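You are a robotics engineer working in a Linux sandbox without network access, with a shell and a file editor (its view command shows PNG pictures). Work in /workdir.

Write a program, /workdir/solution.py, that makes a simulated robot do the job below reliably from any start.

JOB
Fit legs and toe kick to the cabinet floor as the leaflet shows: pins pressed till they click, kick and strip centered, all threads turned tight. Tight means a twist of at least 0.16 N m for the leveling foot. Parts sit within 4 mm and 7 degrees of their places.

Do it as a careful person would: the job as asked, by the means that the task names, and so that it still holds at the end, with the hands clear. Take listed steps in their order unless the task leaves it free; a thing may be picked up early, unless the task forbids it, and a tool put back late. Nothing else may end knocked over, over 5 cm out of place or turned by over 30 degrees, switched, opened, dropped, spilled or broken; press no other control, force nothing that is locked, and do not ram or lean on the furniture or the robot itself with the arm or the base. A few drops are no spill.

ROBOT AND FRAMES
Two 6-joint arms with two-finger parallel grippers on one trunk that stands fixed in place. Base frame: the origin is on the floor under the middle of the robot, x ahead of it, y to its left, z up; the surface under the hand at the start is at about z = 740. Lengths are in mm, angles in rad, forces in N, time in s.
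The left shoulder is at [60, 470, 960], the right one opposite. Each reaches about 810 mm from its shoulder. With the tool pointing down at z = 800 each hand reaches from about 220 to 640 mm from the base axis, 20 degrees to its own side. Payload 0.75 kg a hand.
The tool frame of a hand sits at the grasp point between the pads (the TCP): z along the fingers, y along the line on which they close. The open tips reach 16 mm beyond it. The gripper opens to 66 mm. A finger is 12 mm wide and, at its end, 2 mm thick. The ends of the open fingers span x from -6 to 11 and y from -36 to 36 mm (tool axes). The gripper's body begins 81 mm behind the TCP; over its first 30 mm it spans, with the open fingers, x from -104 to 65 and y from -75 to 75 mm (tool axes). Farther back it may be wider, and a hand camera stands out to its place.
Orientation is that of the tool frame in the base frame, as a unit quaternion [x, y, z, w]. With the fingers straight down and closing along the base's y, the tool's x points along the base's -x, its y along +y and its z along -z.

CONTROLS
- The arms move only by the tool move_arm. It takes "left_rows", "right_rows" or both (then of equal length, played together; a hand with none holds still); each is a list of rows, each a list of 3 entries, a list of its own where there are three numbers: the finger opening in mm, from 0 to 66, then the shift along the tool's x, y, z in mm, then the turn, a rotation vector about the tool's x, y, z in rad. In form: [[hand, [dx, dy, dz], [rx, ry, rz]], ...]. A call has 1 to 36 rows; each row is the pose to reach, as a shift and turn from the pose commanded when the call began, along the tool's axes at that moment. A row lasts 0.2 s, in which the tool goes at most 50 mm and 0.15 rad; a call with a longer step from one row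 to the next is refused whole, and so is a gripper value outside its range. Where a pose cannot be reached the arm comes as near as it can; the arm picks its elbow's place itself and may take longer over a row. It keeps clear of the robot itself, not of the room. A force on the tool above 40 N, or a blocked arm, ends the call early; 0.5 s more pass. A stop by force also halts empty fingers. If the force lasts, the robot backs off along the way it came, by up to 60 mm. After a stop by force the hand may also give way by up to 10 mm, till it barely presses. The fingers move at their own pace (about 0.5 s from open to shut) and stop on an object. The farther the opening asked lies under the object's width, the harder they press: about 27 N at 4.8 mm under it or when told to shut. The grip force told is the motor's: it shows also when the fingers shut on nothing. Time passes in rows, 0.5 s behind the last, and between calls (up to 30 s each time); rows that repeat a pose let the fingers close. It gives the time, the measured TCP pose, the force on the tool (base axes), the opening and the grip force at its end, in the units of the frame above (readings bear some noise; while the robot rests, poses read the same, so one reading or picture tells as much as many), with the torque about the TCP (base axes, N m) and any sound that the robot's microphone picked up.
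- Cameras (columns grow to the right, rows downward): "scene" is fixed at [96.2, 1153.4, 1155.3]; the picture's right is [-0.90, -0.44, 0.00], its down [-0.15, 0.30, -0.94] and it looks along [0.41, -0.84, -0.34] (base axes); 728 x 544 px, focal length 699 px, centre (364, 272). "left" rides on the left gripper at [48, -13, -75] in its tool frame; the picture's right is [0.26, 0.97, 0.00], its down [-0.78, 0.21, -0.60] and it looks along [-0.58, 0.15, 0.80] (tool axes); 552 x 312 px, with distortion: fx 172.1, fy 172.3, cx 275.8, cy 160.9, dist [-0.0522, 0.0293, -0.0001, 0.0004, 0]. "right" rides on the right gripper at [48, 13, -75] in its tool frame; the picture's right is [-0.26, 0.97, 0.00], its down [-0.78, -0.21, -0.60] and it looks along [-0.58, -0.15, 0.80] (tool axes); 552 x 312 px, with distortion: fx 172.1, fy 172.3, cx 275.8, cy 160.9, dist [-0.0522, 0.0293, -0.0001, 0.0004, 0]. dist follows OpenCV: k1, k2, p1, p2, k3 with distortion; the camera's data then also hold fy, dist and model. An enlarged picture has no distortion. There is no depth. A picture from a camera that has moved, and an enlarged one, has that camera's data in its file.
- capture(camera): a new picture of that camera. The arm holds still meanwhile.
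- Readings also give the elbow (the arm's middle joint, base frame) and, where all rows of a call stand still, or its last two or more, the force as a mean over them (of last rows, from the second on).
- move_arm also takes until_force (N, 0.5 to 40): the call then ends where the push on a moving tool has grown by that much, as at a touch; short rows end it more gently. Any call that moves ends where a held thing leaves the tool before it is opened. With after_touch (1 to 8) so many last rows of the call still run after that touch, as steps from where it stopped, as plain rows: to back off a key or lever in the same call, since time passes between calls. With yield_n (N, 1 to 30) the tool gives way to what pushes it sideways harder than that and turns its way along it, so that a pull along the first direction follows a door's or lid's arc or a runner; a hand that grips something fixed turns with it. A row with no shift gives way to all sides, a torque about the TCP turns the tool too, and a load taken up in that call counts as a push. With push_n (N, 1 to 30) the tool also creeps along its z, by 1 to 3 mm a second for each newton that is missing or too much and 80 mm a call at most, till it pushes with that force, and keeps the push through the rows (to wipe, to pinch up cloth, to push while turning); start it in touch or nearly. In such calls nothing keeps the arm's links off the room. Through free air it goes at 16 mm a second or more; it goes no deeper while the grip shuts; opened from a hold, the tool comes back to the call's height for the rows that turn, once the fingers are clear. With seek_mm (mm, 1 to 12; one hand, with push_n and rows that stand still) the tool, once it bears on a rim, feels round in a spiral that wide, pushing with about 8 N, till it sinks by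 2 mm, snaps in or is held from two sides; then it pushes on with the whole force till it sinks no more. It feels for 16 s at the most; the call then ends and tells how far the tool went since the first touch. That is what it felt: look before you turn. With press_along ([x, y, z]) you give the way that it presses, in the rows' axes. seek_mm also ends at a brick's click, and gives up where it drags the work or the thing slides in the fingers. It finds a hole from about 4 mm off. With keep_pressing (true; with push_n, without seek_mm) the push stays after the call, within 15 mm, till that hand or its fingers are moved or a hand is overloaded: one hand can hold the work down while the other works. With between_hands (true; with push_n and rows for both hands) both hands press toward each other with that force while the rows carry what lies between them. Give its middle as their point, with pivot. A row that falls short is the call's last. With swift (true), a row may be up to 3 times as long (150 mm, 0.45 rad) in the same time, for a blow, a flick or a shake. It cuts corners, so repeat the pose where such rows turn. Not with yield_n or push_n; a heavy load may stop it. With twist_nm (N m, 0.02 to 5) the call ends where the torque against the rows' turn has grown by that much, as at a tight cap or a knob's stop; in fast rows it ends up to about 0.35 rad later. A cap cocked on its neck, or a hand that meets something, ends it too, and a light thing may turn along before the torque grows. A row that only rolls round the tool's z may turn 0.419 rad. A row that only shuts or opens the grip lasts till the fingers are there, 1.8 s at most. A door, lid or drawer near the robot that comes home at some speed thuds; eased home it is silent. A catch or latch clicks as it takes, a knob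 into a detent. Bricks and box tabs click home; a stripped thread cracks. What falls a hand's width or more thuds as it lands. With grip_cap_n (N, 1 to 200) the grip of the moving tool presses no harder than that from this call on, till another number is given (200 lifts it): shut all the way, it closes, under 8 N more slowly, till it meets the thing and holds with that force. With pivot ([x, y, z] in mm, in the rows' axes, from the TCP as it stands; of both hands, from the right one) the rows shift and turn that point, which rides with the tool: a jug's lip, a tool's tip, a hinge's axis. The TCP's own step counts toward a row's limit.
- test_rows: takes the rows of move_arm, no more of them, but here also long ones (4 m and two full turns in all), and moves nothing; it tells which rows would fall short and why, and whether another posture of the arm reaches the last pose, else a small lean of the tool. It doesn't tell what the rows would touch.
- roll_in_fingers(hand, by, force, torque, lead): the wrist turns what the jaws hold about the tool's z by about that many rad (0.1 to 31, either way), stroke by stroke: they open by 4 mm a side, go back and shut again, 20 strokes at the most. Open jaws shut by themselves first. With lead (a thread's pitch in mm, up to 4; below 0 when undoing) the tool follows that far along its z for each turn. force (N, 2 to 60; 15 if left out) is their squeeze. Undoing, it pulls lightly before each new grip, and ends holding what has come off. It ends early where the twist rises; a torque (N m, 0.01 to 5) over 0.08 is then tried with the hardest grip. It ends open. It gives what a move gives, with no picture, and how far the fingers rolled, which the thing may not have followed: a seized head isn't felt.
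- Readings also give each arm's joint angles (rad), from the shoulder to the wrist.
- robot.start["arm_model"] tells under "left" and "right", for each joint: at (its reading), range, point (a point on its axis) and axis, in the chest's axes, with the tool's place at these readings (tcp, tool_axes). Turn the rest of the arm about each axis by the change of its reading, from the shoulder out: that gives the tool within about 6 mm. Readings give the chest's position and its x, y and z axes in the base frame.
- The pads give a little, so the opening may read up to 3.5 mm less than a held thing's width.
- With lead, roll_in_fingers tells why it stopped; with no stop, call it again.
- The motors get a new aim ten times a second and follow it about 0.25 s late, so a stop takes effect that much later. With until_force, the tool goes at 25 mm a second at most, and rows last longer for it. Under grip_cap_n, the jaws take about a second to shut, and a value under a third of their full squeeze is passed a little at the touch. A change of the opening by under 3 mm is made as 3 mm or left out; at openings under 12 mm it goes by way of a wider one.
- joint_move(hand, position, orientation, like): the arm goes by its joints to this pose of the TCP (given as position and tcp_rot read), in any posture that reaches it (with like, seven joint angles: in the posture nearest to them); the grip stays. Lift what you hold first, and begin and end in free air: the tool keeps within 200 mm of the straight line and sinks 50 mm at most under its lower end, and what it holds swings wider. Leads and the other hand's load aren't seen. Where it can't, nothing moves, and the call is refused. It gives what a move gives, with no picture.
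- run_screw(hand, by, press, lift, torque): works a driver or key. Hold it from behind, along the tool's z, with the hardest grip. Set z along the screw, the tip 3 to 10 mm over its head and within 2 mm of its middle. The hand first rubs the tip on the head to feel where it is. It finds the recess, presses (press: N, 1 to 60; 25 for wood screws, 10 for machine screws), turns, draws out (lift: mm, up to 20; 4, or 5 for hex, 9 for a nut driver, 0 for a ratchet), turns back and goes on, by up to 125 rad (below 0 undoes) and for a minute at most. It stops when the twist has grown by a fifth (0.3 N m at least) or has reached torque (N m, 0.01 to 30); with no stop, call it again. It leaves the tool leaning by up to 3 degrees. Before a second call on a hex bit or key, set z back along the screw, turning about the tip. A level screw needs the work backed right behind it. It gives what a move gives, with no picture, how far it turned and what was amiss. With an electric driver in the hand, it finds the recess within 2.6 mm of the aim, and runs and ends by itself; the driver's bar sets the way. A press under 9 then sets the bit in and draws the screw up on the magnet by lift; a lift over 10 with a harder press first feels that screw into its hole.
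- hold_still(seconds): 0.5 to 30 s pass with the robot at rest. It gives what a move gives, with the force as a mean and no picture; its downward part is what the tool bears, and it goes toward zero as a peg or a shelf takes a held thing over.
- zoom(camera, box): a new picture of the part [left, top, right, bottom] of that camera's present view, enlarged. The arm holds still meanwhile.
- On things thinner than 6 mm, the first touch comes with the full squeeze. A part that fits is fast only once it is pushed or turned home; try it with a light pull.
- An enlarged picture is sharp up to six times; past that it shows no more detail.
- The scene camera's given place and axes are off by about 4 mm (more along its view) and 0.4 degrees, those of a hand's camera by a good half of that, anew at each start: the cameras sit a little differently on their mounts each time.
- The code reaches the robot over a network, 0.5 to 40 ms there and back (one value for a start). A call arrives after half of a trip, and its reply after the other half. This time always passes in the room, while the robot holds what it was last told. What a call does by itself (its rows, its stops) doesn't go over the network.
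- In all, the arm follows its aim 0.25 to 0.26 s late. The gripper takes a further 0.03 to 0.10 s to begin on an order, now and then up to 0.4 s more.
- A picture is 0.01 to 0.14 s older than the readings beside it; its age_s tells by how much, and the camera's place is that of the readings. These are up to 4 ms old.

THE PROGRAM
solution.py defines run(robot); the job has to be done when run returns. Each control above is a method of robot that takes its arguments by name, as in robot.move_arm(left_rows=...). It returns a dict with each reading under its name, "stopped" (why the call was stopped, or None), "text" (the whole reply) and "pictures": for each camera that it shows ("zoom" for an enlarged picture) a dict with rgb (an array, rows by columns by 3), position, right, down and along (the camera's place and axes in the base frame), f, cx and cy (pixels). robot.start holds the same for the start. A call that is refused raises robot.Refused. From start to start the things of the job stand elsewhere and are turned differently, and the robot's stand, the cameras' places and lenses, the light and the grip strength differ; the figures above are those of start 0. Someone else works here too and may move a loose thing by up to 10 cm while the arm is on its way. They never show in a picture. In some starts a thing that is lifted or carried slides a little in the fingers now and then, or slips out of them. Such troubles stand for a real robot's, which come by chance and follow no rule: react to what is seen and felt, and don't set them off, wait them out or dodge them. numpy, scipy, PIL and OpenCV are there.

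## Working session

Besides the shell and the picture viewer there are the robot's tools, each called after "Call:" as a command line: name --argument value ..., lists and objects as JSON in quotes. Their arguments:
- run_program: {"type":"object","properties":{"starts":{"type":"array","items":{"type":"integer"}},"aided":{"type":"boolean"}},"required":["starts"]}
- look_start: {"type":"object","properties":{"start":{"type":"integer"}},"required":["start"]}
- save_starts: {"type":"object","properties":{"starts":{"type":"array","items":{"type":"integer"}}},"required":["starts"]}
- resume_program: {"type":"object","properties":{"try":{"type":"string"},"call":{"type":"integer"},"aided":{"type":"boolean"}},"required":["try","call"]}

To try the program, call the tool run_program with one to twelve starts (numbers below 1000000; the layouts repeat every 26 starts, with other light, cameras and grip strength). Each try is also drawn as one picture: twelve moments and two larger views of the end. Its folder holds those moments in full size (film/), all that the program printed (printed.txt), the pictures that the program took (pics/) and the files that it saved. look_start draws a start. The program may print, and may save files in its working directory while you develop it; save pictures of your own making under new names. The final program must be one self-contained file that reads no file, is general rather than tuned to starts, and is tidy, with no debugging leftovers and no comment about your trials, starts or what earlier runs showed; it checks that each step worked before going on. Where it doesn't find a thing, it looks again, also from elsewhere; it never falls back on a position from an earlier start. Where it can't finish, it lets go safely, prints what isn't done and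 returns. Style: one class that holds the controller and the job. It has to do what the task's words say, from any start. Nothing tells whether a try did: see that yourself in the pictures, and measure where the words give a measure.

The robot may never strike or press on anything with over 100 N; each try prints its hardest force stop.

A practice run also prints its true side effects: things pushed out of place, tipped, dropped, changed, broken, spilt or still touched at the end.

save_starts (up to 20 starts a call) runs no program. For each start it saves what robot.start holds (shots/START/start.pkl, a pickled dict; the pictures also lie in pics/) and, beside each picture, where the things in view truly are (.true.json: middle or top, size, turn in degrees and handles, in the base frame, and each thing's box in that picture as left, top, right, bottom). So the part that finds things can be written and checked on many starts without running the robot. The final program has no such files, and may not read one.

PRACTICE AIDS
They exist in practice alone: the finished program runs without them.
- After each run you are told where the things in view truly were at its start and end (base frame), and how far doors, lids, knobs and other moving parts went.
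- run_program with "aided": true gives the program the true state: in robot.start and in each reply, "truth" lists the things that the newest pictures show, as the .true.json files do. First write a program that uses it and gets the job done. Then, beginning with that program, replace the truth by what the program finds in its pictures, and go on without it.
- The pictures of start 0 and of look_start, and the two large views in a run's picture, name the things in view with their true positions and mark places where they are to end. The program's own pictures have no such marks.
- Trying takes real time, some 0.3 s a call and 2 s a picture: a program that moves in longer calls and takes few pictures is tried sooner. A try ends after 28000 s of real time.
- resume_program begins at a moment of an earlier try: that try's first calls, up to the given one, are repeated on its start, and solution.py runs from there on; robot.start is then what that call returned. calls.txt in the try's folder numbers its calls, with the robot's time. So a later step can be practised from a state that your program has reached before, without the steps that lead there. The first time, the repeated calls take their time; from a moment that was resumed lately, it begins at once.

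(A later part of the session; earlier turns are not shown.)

```bash
cd /workdir && wc -l src/*.py && cat src/a_geom.py src/b_model.py
```

```text
   196 src/a_geom.py
   156 src/b_model.py
   188 src/c_vis.py
   241 src/d_find.py
    98 src/e_grasp.py
   211 src/f_arm.py
   222 src/g_look.py
   105 src/h_plan.py
   152 src/i_pick.py
   278 src/j_place.py
    93 src/k_screw.py
   129 src/l_job.py
     4 src/z_run.py
  2073 total
"""Fit legs, clips, feet, toe kick and sealing strip to a cabinet floor panel with two arms."""
from functools import lru_cache
from types import SimpleNamespace as Record

import cv2
import numpy as np
from scipy.optimize import least_squares
from scipy.spatial import ConvexHull
from scipy.spatial.transform import Rotation

PI = np.pi
DEG = PI / 180
EX, EY, EZ = np.eye(3)


# ---------------------------------------------------------------- rigid frames

def turn(vector):
    return cv2.Rodrigues(np.asarray(vector, float))[0]


def rotvec(R):
    return Rotation.from_matrix(R[:3, :3]).as_rotvec()


def frame(p=(0, 0, 0), R=None):
    T = np.eye(4)
    T[:3, 3] = p
    if R is not None:
        T[:3, :3] = R
    return T


def inv(T):
    return frame(-T[:3, 3] @ T[:3, :3], T[:3, :3].T)


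def apply(T, P):
    return np.asarray(P) @ T[:3, :3].T + T[:3, 3]


def moved(T, shift):
    return frame(T[:3, 3] + shift, T[:3, :3])


def nudged(T, x):
    """T shifted by x[:3] and turned about its origin by x[3:], both in the outer axes."""
    return frame(T[:3, 3] + x[:3], turn(x[3:]) @ T[:3, :3])


def gap(A, B):
    """The nudge that takes B to A."""
    return np.r_[A[:3, 3] - B[:3, 3], rotvec(A[:3, :3] @ B[:3, :3].T)]


def unit(v):
    v = np.asarray(v, float)
    return v / np.maximum(np.linalg.norm(v, axis=-1, keepdims=True), 1e-9)


def norm(v):
    return float(np.linalg.norm(v))


def skew(v):
    return np.cross(np.eye(3), v)


def angle_between(a, b):
    return float(np.arccos(np.clip(unit(a) @ unit(b), -1, 1)))


def aligning(a, b):
    """The least rotation that takes direction a to direction b."""
    return turn(unit(np.cross(a, b)) * angle_between(a, b))


def heading(T):
    return float(np.arctan2(T[1, 0], T[0, 0]))


def upright(T, z):
    """T set level at height z."""
    return frame([*T[:2, 3], z], turn(EZ * heading(T)))


def spread(mm, degrees, axes=np.eye(3), lever=(0, 0, 0)):
    """Covariance of a nudge, given along axes, with the turns about a point at lever from the origin."""
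    M = np.kron(np.eye(2), axes)
    M[:3, 3:] = skew(lever) @ axes
    sigma = np.r_[np.broadcast_to(mm, 3), np.broadcast_to(degrees, 3) * DEG]
    return M @ np.diag(sigma ** 2) @ M.T


# ---------------------------------------------------------------- shapes

def shape(boxes=(), rods=(), wedges=(), rings=(), patches=(), step=1.5):
    """Convex solids with sampled edges.

    boxes: x0, x1, y0, y1, z0, z1, edge radius. rods: x, y, z0, z1, radius, edge radius.
    wedges: two level rectangles x0, x1, y0, y1, z. rings: x, y, z, radius of a bore.
    patches: x0, x1, y0, y1, z of a label.
    """
    corners, edges = [], []

    def line(a, b, n1, n2, bevel, flat=False):
        count = max(1, round(norm(b - a) / step))
        for t in (np.arange(count) + .5) / count:
            edges.append([*(a + t * (b - a)), *unit(b - a), *n1, *n2, bevel, flat])

    def circle(x, y, z, radius, n1, side, bevel, flat=False):
        for a in np.linspace(0, 2 * PI, max(14, round(2 * PI * radius / step)), endpoint=False):
            out = np.array([np.cos(a), np.sin(a), 0])
            edges.append([*([x, y, z] + radius * out), *np.cross(EZ, out), *n1, *(side * out), bevel, flat])

    def face_normal(grid, axis, side):
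        face = grid.take(side, axis)
        normal = unit(np.cross(face[1, 1] - face[0, 0], face[1, 0] - face[0, 1]))
        return normal * np.sign(normal @ (face.mean((0, 1)) - grid.mean((0, 1, 2))))

    for low, high, bevel in [((*b[:4], b[4]), (*b[:4], b[5]), b[6]) for b in boxes] + [(*w, 0) for w in wedges]:
        grid = np.array([[[[r[i], r[2 + j], r[4]] for r in (low, high)] for j in (0, 1)] for i in (0, 1)], float)
        corners.append(grid.reshape(8, 3))
        for i, j in ((0, 1), (0, 2), (1, 2)):
            for si, sj in np.ndindex(2, 2):
                line(*grid.take(sj, j).take(si, i), face_normal(grid, i, si), face_normal(grid, j, sj), bevel)
    for x, y, z0, z1, radius, bevel in rods:
        a = np.linspace(0, 2 * PI, 16, endpoint=False)
        corners.append(np.array([[x + radius * np.cos(t), y + radius * np.sin(t), z] for t in a for z in (z0, z1)]))
        circle(x, y, z0, radius, -EZ, 1, bevel)
        circle(x, y, z1, radius, EZ, 1, bevel)
    for x, y, z, radius in rings:
        circle(x, y, z, radius, EZ, 0, 0, True)
    for x0, x1, y0, y1, z in patches:
        loop = np.array([[x0, y0, z], [x1, y0, z], [x1, y1, z], [x0, y1, z]], float)
        for a, b in zip(loop, np.roll(loop, 1, 0)):
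            line(a, b, EZ, 0 * EZ, 0, True)
    planes = [np.unique(ConvexHull(c).equations.round(5), axis=0) for c in corners]
    points = np.vstack(corners)
    s = Record(corners=corners, planes=np.vstack(planes), first=np.cumsum([0] + [len(p) for p in planes[:-1]]),
               rods=rods, step=step, low=points.min(0), high=points.max(0), edges=np.reshape(edges, (-1, 14)))
    s.middle, s.radius = (s.low + s.high) / 2, norm(s.high - s.low) / 2
    p, n1, n2 = s.edges[:, :3], s.edges[:, 6:9], s.edges[:, 9:12]
    filled = sum(distance(s, p + .3 * (a * n1 + b * n2)) < 0 for a in (-1, 1) for b in (-1, 1))
    s.edges[filled != 1, 12] = 0
    s.edges[filled == 3, 6:12] = 0
    s.edges = s.edges[(filled % 2 == 1) | (s.edges[:, 13] > 0)]
    return s


def distance(s, P):
    """Lower bound of the distance from points to a shape; below zero inside it."""
    return np.maximum.reduceat(P @ s.planes[:, :3].T + s.planes[:, 3], s.first, axis=1).min(1)


def hidden(s, P, eye, skin=.25):
    """Which points the shape hides from the eye (all in the shape's frame)."""
    height = P @ s.planes[:, :3].T + s.planes[:, 3] + skin
    rate = (eye - P) @ s.planes[:, :3].T
    t = -height / np.where(abs(rate) < 1e-9, 1e-9, rate)
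    enter = np.maximum.reduceat(np.where(rate <= -1e-9, t, 0), s.first, axis=1)
    leave = np.minimum.reduceat(np.where(rate > -1e-9, t, 1), s.first, axis=1)
    return (np.maximum(enter, 0) < np.minimum(leave, 1)).any(1)


def outline(s, eye):
    """Points, tangents and weights of the edges that a shape shows to an eye in its own frame."""
    e = s.edges
    P, D, n1, n2, bevel = e[:, :3], e[:, 3:6], e[:, 6:9], e[:, 9:12], e[:, 12:13]
    ray = unit(eye - P)
    f1, f2 = (n1 * ray).sum(1), (n2 * ray).sum(1)
    rim = f1 * f2 < 0
    side = unit(np.cross(D, ray))
    side *= np.sign((side * (n1 + n2)).sum(1))[:, None]
    P = P + bevel * (np.where(rim[:, None], side, unit(n1 + n2)) - n1 - n2)
    front = (np.maximum(f1, f2) > .02) | ~n1.any(1)
    weight = np.where(rim | (e[:, 13] > 0), 1, np.where(n1.any(1) & (e[:, 12] < .6), .5, .25))
    test, P, D, weight = [e[front, :3]], [P[front]], [D[front]], [weight[front]]
    for x, y, z0, z1, radius, bevel in s.rods:
        away = eye[:2] - [x, y]
        if norm(away) > 1.05 * radius:
            z = np.arange(z0 + bevel + .5, z1 - bevel, s.step)
            for a in np.arctan2(away[1], away[0]) + np.arccos(radius / norm(away)) * np.array([-1, 1]):
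                P.append(np.c_[np.tile([x + radius * np.cos(a), y + radius * np.sin(a)], (len(z), 1)), z])
                test.append(P[-1])
                D.append(np.tile(EZ, (len(z), 1)))
                weight.append(np.ones(len(z)))
    seen = ~hidden(s, np.vstack(test), eye)
    return np.vstack(P)[seen], np.vstack(D)[seen], np.concatenate(weight)[seen]


def tube(outer, inner, z0, z1, bevel=0):
    """The four walls of a square tube, by its half widths."""
    return [(-outer, outer, inner, outer, z0, z1, bevel), (-outer, outer, -outer, -inner, z0, z1, bevel),
            (inner, outer, -inner, inner, z0, z1, bevel), (-outer, -inner, -inner, inner, z0, z1, bevel)]


# ---------------------------------------------------------------- the things of the job

TABLE, TABLE_EDGE = 740., 230.
PANEL_TOP = TABLE + 18
CORNERS = [(x, y) for y in (55, -85) for x in (-150, 150)]
SOCKET_SEATS = [frame([x, y, 0], turn(EZ * PI * (x > 0))) for x, y in CORNERS]
# For each kind, in the leaflet's order: what it goes to, its seats in the panel's frame, how far above the seat
# it meets its opening, the height of the point that meets it, and the force that takes it down.
FITS = {
    'socket': Record(base='panel', seats=SOCKET_SEATS, entry=9., nose=-9., force=8.),
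    'pin': Record(base='socket', seats=[T @ frame([44, 0, 4]) for T in SOCKET_SEATS], entry=14.3, nose=-14.3, force=6.),
    'leg': Record(base='socket', seats=[frame([x, y, 4]) for x, y in CORNERS], entry=22., nose=0., force=4.),
    'clip': Record(base='leg', seats=[frame([x, y, 26]) for x, y in CORNERS[:2]], entry=68., nose=0., force=4.),
    'foot': Record(base='leg', seats=[frame([x, y, 94]) for x, y in CORNERS], entry=12., nose=0., force=3.),
    'kick': Record(base='panel', seats=[frame([0, 89.85, 29.2])], entry=24.8, nose=0., force=7.),
    'strip': Record(base='panel', seats=[frame([0, 89.85, 97.2])], entry=12., nose=0., force=7.),
}
LANES = {'kick': frame([0, 8, 0]), 'strip': frame([0, -30, 0])}
THREAD_PITCH, THREAD_TRAVEL = 2., 5.
BORES = [(side * x, row + y, 0, 3.9) for side in (-1, 1) for row in (55, -85)
         for x, y in ((162, 13), (162, -13), (124, 0), (106, 0))]
SHAPES = {
    'panel': shape([(-190, 190, -125, 125, -18, 0, 0)], rings=BORES, step=2.5,
                   patches=[(-65, 65, 53, 71, 0), (-55, 55, -40, 0, 0)]),
    'socket': shape([(-21, 56, -21, 21, 0, 4, .3), *tube(18.45, 14.45, 4, 26, .3)], rings=[(44, 0, 4, 4.6)],
                    rods=[(x, y, -9, 0, 3.4, .9) for x, y in ((-12, 13), (-12, -13), (26, 0))]),
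    'pin': shape(rods=[(0, 0, 0, 14, 8, 1.5), (0, 0, -14.3, 0, 3.5, 1.9)], step=1),
    'leg': shape([(-14, 14, -14, 14, 0, 90, 1)], [(0, 0, 90, 102, 4.4, .5)]),
    'clip': shape([*tube(18.5, 14.45, 0, 24, .3), (-14, 14, 18.5, 28.5, 0, 28, .7),
                   (-14, 14, 28.5, 41.2, 0, 3.2, .2), (-14, 14, 41.2, 45.8, 0, 28, .7)]),
    'foot': shape(rods=[(0, 0, 0, 16.3, 16.6, 0), (0, 0, 16.3, 24, 23, 1)]),
    'kick': shape([(-190, 190, -6, 6, 0, 80, 1)], step=3),
    'strip': shape([(-190, 190, -9.6, 9.6, 12, 16, .9), (-190, 190, 6.5, 9.6, 0, 12, .9),
                    (-190, 190, -9.6, -6.5, 0, 12, .9)], step=3),
    'block': shape([(-100, 100, -18, 18, 0, 20, 0)], rings=[(x, 0, 20, 4.2) for x in (-75, -25, 25, 75)], step=2.5),
    'stand': shape([(-80, 80, -17, 17, 0, 6, 0), (-80, 80, -17, -6.5, 6, 18, 0), (-80, 80, 6.5, 17, 6, 18, 0)], step=3),
    'leaflet': shape([(0, 3, -206, 206, 0, 295, 0)], step=4),
    'platform': shape([(-300, 172, -700, 700, 0, 835, 0)], [(60, y, 835, 990, 95, 0) for y in (-470, 470)], step=200),
}
LEAFLET_LEAN = turn(EY * 30 * DEG)
BODY = shape([(-30, 30, -77, 77, -108, -76, 0), (-115, -30, -25, 25, -140, -92, 0),
              (30, 65, -30, 30, -105, -68, 0), (-35, 35, -35, 35, -230, -108, 0)], step=14)
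PAD_X = 3.
FINGER_TIP = np.array([PAD_X, 0, 16])


@lru_cache(None)
def fingers(opening, grow=0.):
    """Both fingers in the tool frame, thickened by grow."""
    def level(side, x0, x1, thick, z):
        return (PAD_X + x0 - grow, PAD_X + x1 + grow, *sorted(side * np.array([opening / 2, opening / 2 + thick + grow])), z)
    return shape(wedges=[w for side in (-1, 1) for w in (
        (level(side, -22, 21, 25, -50), level(side, -5, 5, 2, 16 + grow)),
        (level(side, -26, 22, 26, -80), level(side, -22, 23, 26, -45)))], step=7)


def finger_tips(opening):
    tips = shape(wedges=[((PAD_X - 11, PAD_X + 12, *sorted(side * (opening / 2 + np.array([.8, 11.5]))), -14),
                          (PAD_X - 5, PAD_X + 5, *sorted(side * (opening / 2 + np.array([0, 1.7]))), 16))
                         for side in (-1, 1)], step=1)
    tips.edges = tips.edges[tips.edges[:, 2] > -6]
    return tips


def skin_points(s, spacing):
    """Points spread over the edges and faces of a shape."""
    points = [s.edges[:, :3], *s.corners]
    for c in s.corners:
        a, b = c[np.array(np.triu_indices(len(c), 1))[:, ::1 if len(c) == 8 else 5]]
        points += [a + t * (b - a) for t in np.linspace(0, 1, 2 + int(np.ptp(c, axis=0).max() / spacing))]
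    points = np.vstack(points)
    return points[np.unique(np.round(points / spacing), axis=0, return_index=True)[1]]


@lru_cache(None)
def hand_points(opening):
    jaws = fingers(opening)
    return np.vstack([skin_points(BODY, 16), *BODY.corners, skin_points(jaws, 7), *jaws.corners])


@lru_cache(None)
def part_points(kind):
    s = SHAPES[kind]
    return np.vstack([skin_points(s, 7 if s.radius < 100 else 12), *s.corners])


# ---------------------------------------------------------------- arm kinematics

SIDE = {'left': 1, 'right': -1}
OTHER = {'left': 'right', 'right': 'left'}
UPPER_ARM, FOREARM, HAND, ELBOW_SET = np.hypot(300, 59.55), 300., 199.8, np.arctan2(59.55, 300)
LOWEST_JOINTS = np.array([-2., -1.2, .33, -2.3, .25, -2.9])
HIGHEST_JOINTS = np.array([2., 1.21, 3., 2.3, 2.1, 2.9])
PLAY = np.array([2.7, 6.3, 7, 3, 3.5, 2.5]) / 1000
PLAY_UNDER_WEIGHT = np.array([0, .9, 0, 0, 0, 0]) / 1000
SAG = np.array([0, -2.3, -2.2, -12, -6, 0]) / 1000
STIFFNESS = np.array([55., 265, 250, 25, 90, 10])
MIDDLE_JOINTS = np.array([.6, .4, 1.5, 0, 1.2, .5])


def shoulder(hand):
    return np.array([60., 470. * SIDE[hand], 960.])


def chain(hand, q):
    """Tool pose, joint axes and points on them, for joint angles q."""
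    mirror = -SIDE[hand]
    base = turn(EZ * mirror * q[0])
    arm = base @ turn(EY * (q[1] + q[2] - PI / 2))
    rolled = arm @ turn(EX * mirror * q[3])
    R = rolled @ turn(EY * q[4]) @ turn(EX * mirror * q[5]) @ turn(EY * PI / 2)
    root = shoulder(hand)
    elbow = root + base @ [np.sin(q[1] + ELBOW_SET), 0, np.cos(q[1] + ELBOW_SET)] * UPPER_ARM
    wrist = elbow + arm[:, 0] * FOREARM
    axes = np.array([mirror * EZ, base[:, 1], base[:, 1], mirror * arm[:, 0], rolled[:, 1], mirror * R[:, 2]])
    return frame(wrist + R[:, 2] * HAND, R), axes, np.array([root, root, elbow, wrist, wrist, wrist])


def forward(hand, q):
    return chain(hand, q)[0]


def inverse(hand, T):
    """Joint angles for tool poses with the elbow up; beyond reach the arm is left stretched."""
    mirror = -SIDE[hand]
    x, y, z = np.moveaxis(T[..., :3, 3] - T[..., :3, 2] * HAND - shoulder(hand), -1, 0)
    d = np.clip(np.sqrt(x * x + y * y + z * z), 50, UPPER_ARM + FOREARM - 1e-6)
    swing = np.arctan2(y, x)
    rise = np.arccos((UPPER_ARM ** 2 + d * d - FOREARM ** 2) / (2 * UPPER_ARM * d))
    bend = np.arccos((d * d - UPPER_ARM ** 2 - FOREARM ** 2) / (2 * UPPER_ARM * FOREARM))
    q1, q2 = np.arctan2(np.hypot(x, y), z) - rise - ELBOW_SET, bend + ELBOW_SET
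    c, s, cp, sp = np.cos(swing), np.sin(swing), np.sin(q1 + q2), -np.cos(q1 + q2)
    axes = np.moveaxis(np.array([[c * cp, s * cp, -sp], [-s, c, 0 * c], [c * sp, s * sp, cp]]), (0, 1), (-2, -1))
    M = axes @ T[..., :3, :3]
    return np.stack([mirror * swing, q1, q2, mirror * np.arctan2(M[..., 1, 2], -M[..., 2, 2]),
                     np.arccos(np.clip(M[..., 0, 2], -1, 1)), mirror * np.arctan2(M[..., 0, 1], -M[..., 0, 0])], -1)


def weight_on(hand, q):
    """The torque of the arm's own weight on each joint, to scale."""
    T, axes, points = chain(hand, q)
    masses = ((points[1] + points[2]) / 2, (points[2] + points[3]) / 2, T[:3, 3] - 120 * T[:3, 2])
    return sum(((c - points)[:, 1::-1] * axes[:, :2] * [-1, 1]).sum(1) * (np.arange(6) <= last)
               for c, last in zip(masses, (1, 2, 4))) / 110


def joint_error(hand, q, error):
    """True minus read joint angles; error holds offsets, gains and sag under the arm's weight."""
    return error[:6] + error[6:12] * (q - MIDDLE_JOINTS) + error[12:18] * weight_on(hand, q)


def pointing(yaw, tilt=0., roll=0.):
    """Tool axes: fingers down, turned by yaw, their tips swung forward by tilt and to the left by roll."""
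    return turn(EZ * yaw) @ turn(-EY * tilt) @ turn(EX * roll) @ np.diag([-1., 1, -1])
```

```bash
cd /workdir && cat src/l_job.py src/z_run.py
```

```text
    # ------------------------------------------------------------ the job

    def bring(self, kind, place, rise):
        """Get a part of a kind into a hand with a hold that suits a place in the panel's frame; returns that hand."""
        choice = [self.busy] if self.busy else [t for t in self.things if t.kind == kind and not t.fitted]
        if not choice or not any(thing is choice[0] for thing in self.things):
            self.busy = self.busy or Record(kind=kind, T=self.panel.T, fitted=False)
            choice = [self.busy]
            self.rediscover(self.busy, middle_of(self.busy))
        for _ in range(8):
            goals = twins(kind, self.panel.T @ place)
            moves = [self.plan(thing, goals, rise, False) for thing in choice]
            if min(move.cost if move else np.inf for move in moves) > (11 if kind == 'pin' else 3):
                moves = [self.plan(thing, goals, rise) for thing in choice]
            if not any(moves):
                raise Trouble('no hand can bring a %s to its place' % kind)
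            move = min(filter(None, moves), key=lambda move: move.cost)
            self.busy, choice = move.thing, [move.thing]
            if not self.pick(move):
                continue
            if move.last:
                self.arms[move.hand].held.T = self.arms[move.hand].held.T @ inv(goals[move.way]) @ goals[0]
                return move.hand
            self.put_down(move.hand, move.goal)
        raise Trouble('the %s could not be taken' % kind)

    def stage_strip(self):
        """Lay the strip ready on the panel if the fitted kick would keep the hand from taking it."""
        self.busy = None
        goals = twins('strip', self.panel.T @ FITS['strip'].seats[0] @ hooked('strip', 1, 1, FITS['strip'].entry))
        for strip in [thing for thing in self.things if thing.kind == 'strip']:
            things = self.things
            self.things = [thing for thing in things if thing.kind != 'kick'] + [
                Record(kind='kick', T=self.panel.T @ FITS['kick'].seats[0] @ frame(R=turn(-EX * a))) for a in (0, .11)]
            move = self.plan(strip, goals, 35, False)
            self.things = things
            staging = self.plan(strip, twins('strip', self.panel.T @ LANES['strip']), 130, False)
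            if staging and (move is None or move.cost > staging.cost + 4):
                self.put_down(self.bring('strip', LANES['strip'], 130), self.panel.T @ LANES['strip'])
        self.busy = None

    def insert(self, kind, slot):
        """Put a part of a kind into its place; returns its seat as measured."""
        way, place = FITS[kind], FITS[kind].seats[slot]
        base = self.fitted.get((way.base, slot), self.panel)
        if kind == 'strip':
            place = inv(self.panel.T) @ self.fitted['kick', 0].T @ inv(FITS['kick'].seats[0]) @ place
            place[0, 3] = 0
        if kind in BARS:
            hand = self.bring(kind, place @ hooked(kind, 1, 1, way.entry), 35)
            seat = self.hook(hand, base, place, way)
        else:
            hand = self.bring(kind, place, way.entry + 30)
            self.busy.clicks = self.clicks
            seat = self.enter(hand, base, place, way)
            if kind == 'pin' and self.clicks == self.busy.clicks:
                self.push(hand, moved(self.tool(hand), -EZ * (self.carried(hand) - seat)[2, 3]), apply(seat, 7 * EZ))
        self.release(hand, 14 if kind == 'foot' else 10)
        self.busy.T = self.panel.T @ place @ frame(EZ * THREAD_TRAVEL * (kind == 'foot'))
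        if kind in ('socket', 'leg', 'clip'):
            self.confirm(hand, self.busy, seat)
        return seat

    def finish(self, kind, seat):
        """Click, tighten or centre the part that was just put in; tells whether it was there."""
        if kind == 'pin':
            return self.clicks > self.busy.clicks or self.press(self.busy, seat)
        if kind == 'foot':
            return self.tighten(self.busy, seat)
        return kind not in BARS or self.centre(self.busy)

    def complete(self, kind, slot):
        """Fit one part, starting over where something goes wrong."""
        self.busy, seat, last = None, None, Trouble('a %s does not stay in its place' % kind)
        for attempt in range(8):
            try:
                if attempt:
                    self.recover()
                if kind == 'kick' and not (self.busy and self.busy.kind == kind):
                    self.stage_strip()
                if seat is None:
                    seat = self.insert(kind, slot)
                if self.finish(kind, seat):
                    self.fitted[kind, slot], self.busy.fitted = self.busy, True
                    if kind not in BARS:
                        self.busy.T = self.panel.T @ FITS[kind].seats[slot]
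                    return
                seat = None
            except self.mishaps as trouble:
                last = trouble
        raise last

    def recover(self):
        """Get both hands empty and into free air."""
        for hand, arm in self.arms.items():
            held = arm.held
            if held and arm.width < 3:
                arm.held = None
                held.thing.T = self.tool(hand) @ held.T
                self.things = [thing for thing in self.things if thing is not held.thing]
            elif not held and arm.opening == 0 and arm.width > 3:
                self.set_fingers(hand, arm.width + 12)
            for _ in range(3):
                if self.clearance(apply(self.tool(hand), self.bulk(hand))) < 12:
                    self.rise(hand, 35, .3)
            if arm.held:
                self.lay_aside(hand)

    def work(self):
        """Do the leaflet's steps in their order."""
        steps = [(kind, slot) for kind, way in FITS.items() for slot in range(len(way.seats))]
        try:
            try:
                self.survey()
            except self.mishaps:
                self.recover()
                self.survey()
            while steps:
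                self.complete(*steps[0])
                steps.pop(0)
        except self.mishaps as trouble:
            print('Stopped because %s. Not done: %s.' % (trouble, ', '.join('%s %d' % (k, n + 1) for k, n in steps)))
        for hand in SIDE:
            try:
                self.recover()
                self.park(hand)
            except self.mishaps as trouble:
                print('The %s hand stays where it is: %s.' % (hand, trouble))


def run(robot):
    CabinetBase(robot).work()
```

```bash
cd /workdir && cat src/e_grasp.py src/f_arm.py
```

```text
# ---------------------------------------------------------------- ways to hold a part

# Point on the part, line along which the fingers close, width there, where that point lies on the pads (x, z),
# and the price of fitting the part with that pinch. Spare pinches only serve to fetch a part from an awkward place.
SPARE = np.inf
PINCHES = {
    'socket': [((0, 0, 15), axis, 36.9, (PAD_X, 8), 0) for axis in (EX, EY)],
    'pin': [((0, 0, 7), EY, 16., (PAD_X, 12), 0), ((0, 0, 0), EZ, 28.3, (PAD_X, 12), SPARE)],
    'leg': [((0, 0, 72), EY, 28., (PAD_X, 2), 0)],
    'clip': [((0, 0, 14), EX, 37., (PAD_X, 7), 0), ((0, 33, 19), EX, 28., (PAD_X, 4), SPARE),
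             *(((x, 30.1, 19.5), EY, 31.4, (PAD_X, 12), SPARE) for x in (-4.5, 4.5))],
    'foot': [((0, 0, 20), EY, 46., (0, 7), 0)],
    'kick': [((x, 0, 63), EY, 12., (PAD_X, 3), abs(x) / 30) for x in (0, 20, -20, 40, -40)],
    'strip': [((x, 0, 9), EY, 19.2, (PAD_X, 11), abs(x) / 30) for x in (0, 30, -30, 60, -60)],
}
# Fingers need not close square on a part, which then swings into line: the leans and twists that serve, in degrees.
LEANS = {'kick': range(-24, 25, 2), 'strip': range(-24, 25, 2), 'socket': range(-18, 19, 6), 'clip': range(-18, 19, 6),
         'leg': range(-12, 13, 6)}
TWISTS = dict.fromkeys(('socket', 'pin', 'leg', 'clip'), range(-24, 25, 8))
# A bar is hooked in: it leans about its outer lower edge, comes down beside its place and is pushed over.
BARS = {'kick': Record(edge=np.array([0, 6., 0]), lean=15 * DEG, aside=-3.5),
        'strip': Record(edge=np.array([0, 6.5, 0]), lean=13 * DEG, aside=4.)}


@lru_cache(None)
def holds(kind):
    """All ways to hold a part: its pose in the tool frame and the width between the pads."""
    found = []
    for point, axis, width, (x, z), price in PINCHES[kind]:
        for y in (axis, -axis):
            for angle in np.arange(-180, 180, 30 if axis[2] else 5) * DEG:
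                way = turn(y * angle) @ (EX if axis[2] else -EZ)
                T = inv(frame(point, np.transpose([np.cross(y, way), y, way])) @ frame([-x, 0, -z]))
                if play(kind, T, width + 4) > .2 and (price < SPARE or play(kind, T, width + 14) > 2):
                    found.append(Record(T=T, width=width, point=point, pinch=apply(T, point), price=price))
    return found


def play(kind, T, opening):
    """The room between the open hand and a part that lies at T in the tool frame."""
    return distance(SHAPES[kind], apply(inv(T), hand_points(2 * int(opening / 2)))).min()


def twins(kind, T):
    """The poses that look the same as T."""
    count = FOLDS.get(kind, 1) or 24
    return [T @ frame(R=turn(EZ * 2 * PI * k / count)) for k in range(count)]


def swung(kind, T, lean, twist):
    """For each hold, the pose into which a part at T swings as fingers that lean and are twisted close on it."""
    points = apply(T, [hold.point for hold in holds(kind)])
    axes = np.array([hold.T[1, :3] for hold in holds(kind)]) @ T[:3, :3].T
    lift = np.array([EZ * (hold.width / 2 + 4) * abs(np.sin(lean)) for hold in holds(kind)])
    R = turn(EZ * twist) @ Rotation.from_rotvec(unit(np.cross(EZ, axes)) * lean).as_matrix()
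    poses = np.tile(T, (len(R), 1, 1))
    poses[:, :3, :3], poses[:, :3, 3] = R @ T[:3, :3], points + lift + np.einsum('hij,hj->hi', R, T[:3, 3] - points)
    return poses


def hooked(kind, lean, aside, height):
    """The pose of a bar on its way in, in the frame of its seat; lean and aside are shares of the full ones."""
    bar = BARS[kind]
    return frame(bar.edge + [0, aside * bar.aside, height], turn(-EX * lean * bar.lean)) @ frame(-bar.edge)


def over(value, limit, scale):
    return (np.maximum(value - limit, 0) / scale) ** 2


def strain(q, T):
    """How awkward postures are: a leaning tool, a stretched elbow, a straight or far turned wrist."""
    q = np.moveaxis(q, -1, 0)
    return (over(np.arccos(np.clip(-T[..., 2, 2], -1, 1)), 0, .5) + over(.85, q[2], .18) + over(.6, q[4], .25)
            + over(abs(q[3]), 1.2, .6) + over(abs(q[5]), 1.6, .9) + over(q[4], 1.85, .2))


def cheapest_stops(cost, extra):
    """The cheapest way from the first row's place to the second's, by way of up to two of the other rows.

    cost tells how hard each hold (column) is at each place, extra is the price of a further carry.
    Returns the total and the (place, hold) pairs at which the part is taken and set down.
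    """
    holding, trail, best = cost[0], [[(0, h)] for h in range(cost.shape[1])], (np.inf, [])
    for carries in range(3 if len(cost) > 2 else 1):
        if carries:
            lying = holding + cost[2:]
            again = lying.min(1)[:, None] + cost[2:] + extra
            came = lying.argmin(1)
            trail = [trail[came[r]] + [(r + 2, came[r]), (r + 2, h)] for h, r in enumerate(again.argmin(0))]
            holding = again.min(0)
        total = holding + cost[1]
        if total.min() < best[0]:
            best = total.min(), trail[total.argmin()] + [(1, total.argmin())]
        if best[0] < (carries + 1) * extra:
            break
    return best

SWEEPS = {
    'left': [(560, 130), (680, 200), (760, 400), (730, 620), (650, 400), (610, 640), (530, 400), (490, 640),
             (410, 400), (380, 640), (300, 400), (290, 620)],
    'right': [(560, 20), (680, -90), (670, -320), (550, -110), (550, -340), (430, -90), (430, -340), (310, -90), (310, -320)],
}


CLUTCH, TIGHT = 19., .3
Trouble = RuntimeError


class CabinetBase:
    """Controls both arms and does the job."""

    def __init__(self, robot):
        self.robot = robot
        self.mishaps = (Trouble, ValueError, robot.Refused)
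        self.arms = {hand: Record(error=np.zeros(18), opening=66., held=None, white=None, trim=np.zeros(6),
                                  synced=False)
                     for hand in SIDE}
        self.things = [Record(kind='platform', T=frame(), fitted=False)]
        self.panel = None
        self.fitted = {}
        self.sightings = []
        self.vacant = []
        self.clicks = 0
        self.scene = lens_of(robot.start['pictures']['scene'])
        self.note(robot.start)
        for hand, arm in self.arms.items():
            arm.lens = lens_of(robot.start['pictures'][hand])
            arm.given_mount = inv(arm.read) @ arm.lens.given
            arm.mount = arm.finger_mount = arm.given_mount
            arm.command = arm.read

    # ------------------------------------------------------------ readings

    def note(self, reply):
        self.clicks += any(word in reply.get('text', '').partition('heard')[2] for word in ('snap', 'click'))
        for hand, arm in self.arms.items():
            if hand + '_position' in reply:
                q = np.delete(reply[hand + '_joint angles'], 2)
                arm.read = frame(reply[hand + '_position'], forward(hand, q)[:3, :3])
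                arm.q = inverse(hand, arm.read)
                arm.width = reply[hand + '_opening']
                arm.force = np.array(reply.get(hand + '_mean force', reply[hand + '_force']))
                arm.torque = np.array(reply[hand + '_wrist_torque'])
        return reply

    def pose_at(self, hand, q):
        """Where the tool truly is at read joint angles q."""
        return forward(hand, q + joint_error(hand, q, self.arms[hand].error))

    def tool(self, hand):
        return self.pose_at(hand, self.arms[hand].q)

    def joints_for(self, hand, T, slack=0.):
        """Joint readings that put the tool truly at T, or None where the arm can't."""
        true = inverse(hand, T)
        if ((true < LOWEST_JOINTS - .12) | (true > HIGHEST_JOINTS + .12)).any():
            return None
        error = self.arms[hand].error
        q = true - joint_error(hand, true - error[:6], error)
        inside = (q > LOWEST_JOINTS - slack).all() and (q < HIGHEST_JOINTS + slack).all()
        return q if inside and true[2] > LOWEST_JOINTS[2] - slack else None

    # ------------------------------------------------------------ free space

    def clearance(self, points, skip=()):
        """How far points stay from the table and the known things, up to 40 mm."""
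        least = min(40., points[:, 2].min() - TABLE)
        low, high = points.min(0) - least, points.max(0) + least
        carried = [arm.held.thing for arm in self.arms.values() if arm.held]
        for thing in self.things:
            s = SHAPES[thing.kind]
            middle = apply(thing.T, s.middle)
            reach = abs(thing.T[:3, :3]) @ (s.high - s.middle)
            if (middle + reach < low).any() or (middle - reach > high).any():
                continue
            near = points[(abs(points - middle) < reach + max(least, 0)).all(1)]
            if len(near) and not any(thing is other for other in (*skip, *carried)):
                least = min(least, distance(s, apply(inv(thing.T), near)).min())
        return least

    def bulk(self, hand, opening=None, held=True):
        """Points of the hand and what it holds, in the tool frame."""
        arm = self.arms[hand]
        points = hand_points(2 * int(np.ceil((max(arm.opening, arm.width) if opening is None else opening) / 2)))
        if held and arm.held:
            points = np.vstack([points, apply(arm.held.T, part_points(arm.held.thing.kind))])
        return points

    def line(self, hand, A, B, step=25.):
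        """Joint path on which the tool goes straight from A to B, or None."""
        way = gap(B, A)
        count = int(max(1, np.ceil(norm(way[:3]) / step), np.ceil(norm(way[3:]) / .12)))
        path = [self.joints_for(hand, nudged(A, way * k / count), .06) for k in range(1, count + 1)]
        return None if any(q is None for q in path) else path

    def raised(self, hand, T, height):
        """Joint path from T up to a height, drawing in where the arm is too short for that."""
        if height <= T[2, 3]:
            return []
        inward = unit((shoulder(hand) - T[:3, 3] + T[:3, 2] * HAND) * [1, 1, 0])
        paths = [self.line(hand, T, moved(T, EZ * (height - T[2, 3]) + inward * pull)) for pull in (0, 15, 30, 60, 100, -40)]
        return max((path for path in paths if path), key=lambda path: min(path[-1][2], .6), default=None)

    def route(self, hand, goal, skip=()):
        """The lowest joint path to a tool pose that keeps clear of everything, or None."""
        start, q_start, q_goal = self.tool(hand), self.arms[hand].q, self.joints_for(hand, goal, .06)
        if q_goal is None:
            return None
        points = self.bulk(hand)
        ends = [(T[:3, 3], self.clearance(apply(T, points), skip) - 1.5) for T in (start, goal)]
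        low = min(start[2, 3], goal[2, 3])
        for height in low + np.array([0, 25, 50, 80, 110, 150, 190, 240, 300]):
            up, down = self.raised(hand, start, height), self.raised(hand, goal, height)
            if up is None or down is None:
                continue
            a, b = [q_start, *up][-1], [q_goal, *down][-1]
            way = gap(forward(hand, b), forward(hand, a))
            count = int(max(1, norm(way[:3]) / 22, abs(b - a).sum() / .22))
            path = [*up, *(a + (b - a) * k / count for k in range(1, count + 1)), *[q_goal, *down][-2::-1]]
            for q in path:
                T = self.pose_at(hand, q)
                need = min(16, *(max(free, 0) + .05 * norm(T[:3, 3] - p) for p, free in ends))
                if self.clearance(apply(T, points), skip) < need:
                    break
            else:
                return path
        return None

    # ------------------------------------------------------------ motion

    def send(self, hand, poses, **options):
        """Command poses (as the motors read them), one a row; tells whether the call ran through."""
        arm = self.arms[hand]
        steps = [inv(arm.command) @ T for T in poses]
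        rows = [[float(arm.opening), s[:3, 3].tolist(), rotvec(s).tolist()] for s in steps]
        reply = self.note(self.robot.move_arm(**{hand + '_rows': rows}, **options))
        whole = not reply['stopped'] and 'out of reach' not in reply['text']
        arm.command = poses[-1] if whole else forward(hand, arm.q + self.lead(hand, arm.q))
        arm.synced &= whole
        arm.reply = reply
        return whole

    def lead(self, hand, q, direction=0.):
        """How far the joints' aims must lie ahead of q, against sag and against friction in a direction."""
        weight = weight_on(hand, q)
        return self.arms[hand].trim + SAG * weight + (PLAY + PLAY_UNDER_WEIGHT * abs(weight)) * direction

    def resync(self, hand):
        """Make the commanded pose, which no reading tells, a known one. The hand has to be in free air."""
        arm = self.arms[hand]
        goal = forward(hand, arm.q + self.lead(hand, arm.q))
        self.note(self.robot.joint_move(hand=hand, position=goal[:3, 3].tolist(), like=np.insert(arm.q, 2, 0).tolist(),
                                        orientation=Rotation.from_matrix(goal[:3, :3]).as_quat().tolist()))
        arm.command, arm.synced = goal, True

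    def follow(self, hand, path, pace=1., **options):
        """Run along a joint path, starting and ending gently."""
        arm = self.arms[hand]
        knots = np.array([inverse(hand, arm.command), *path])
        poses = [forward(hand, q) for q in knots]
        ways = np.array([gap(b, a) for a, b in zip(poses, poses[1:])])
        cost = np.maximum(np.linalg.norm(ways[:, :3], axis=1) / 44, np.linalg.norm(ways[:, 3:], axis=1) / .12)
        steps = abs(np.diff(knots, axis=0)).max(1) / np.interp(np.minimum(knots[1:, 2], knots[:-1, 2]), [.4, .9], [.06, .2])
        cost = np.r_[0, np.cumsum(np.maximum(cost, steps) + 1e-6)] / pace
        speeds = np.ones(int(np.ceil(cost[-1] + .9)))
        speeds[[0, -1]] = .55
        marks = np.cumsum(speeds) / speeds.sum() * cost[-1]
        rows = [forward(hand, [np.interp(m, cost, j) for j in knots.T]) for m in marks]
        while rows:
            turned = [norm(rotvec(inv(arm.command) @ T)) for T in rows[:36]]
            count = next((k for k, a in enumerate(turned) if a > 2.7), len(turned))
            if not self.send(hand, rows[:count], **options):
                return False
            rows = rows[count:]
        return True

    def travel(self, hand, goal, skip=()):
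        """Go to a pose through free air. Joint friction can read as a touch, so a stop is followed by a slower try."""
        arm = self.arms[hand]
        for pace in (.6 if arm.held else 1., .3):
            if not arm.synced:
                self.resync(hand)
            path = self.route(hand, goal, skip)
            if path is None:
                raise Trouble('no free way for the %s hand' % hand)
            arm.trim *= max(.3, 1 - norm(path[-1] - arm.q))
            if self.follow(hand, [q + self.lead(hand, q) for q in path], pace):
                return
            if arm.held and not self.grips(hand):
                break
        raise Trouble('the %s hand was stopped on its way' % hand)

    def grips(self, hand):
        """Whether the opening still is that of the part that was taken."""
        arm = self.arms[hand]
        return -5 < arm.width - arm.held.hold.width < 2.5

    def set_fingers(self, hand, opening, **options):
        arm = self.arms[hand]
        arm.opening = float(np.clip(opening, 0, 66))
        self.send(hand, [arm.command], **options)

    def park(self, hand):
        goal = frame([300, 520 * SIDE[hand], 1010], pointing(0))
        if norm(self.tool(hand)[:3, 3] - goal[:3, 3]) > 30:
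            self.travel(hand, goal)
```

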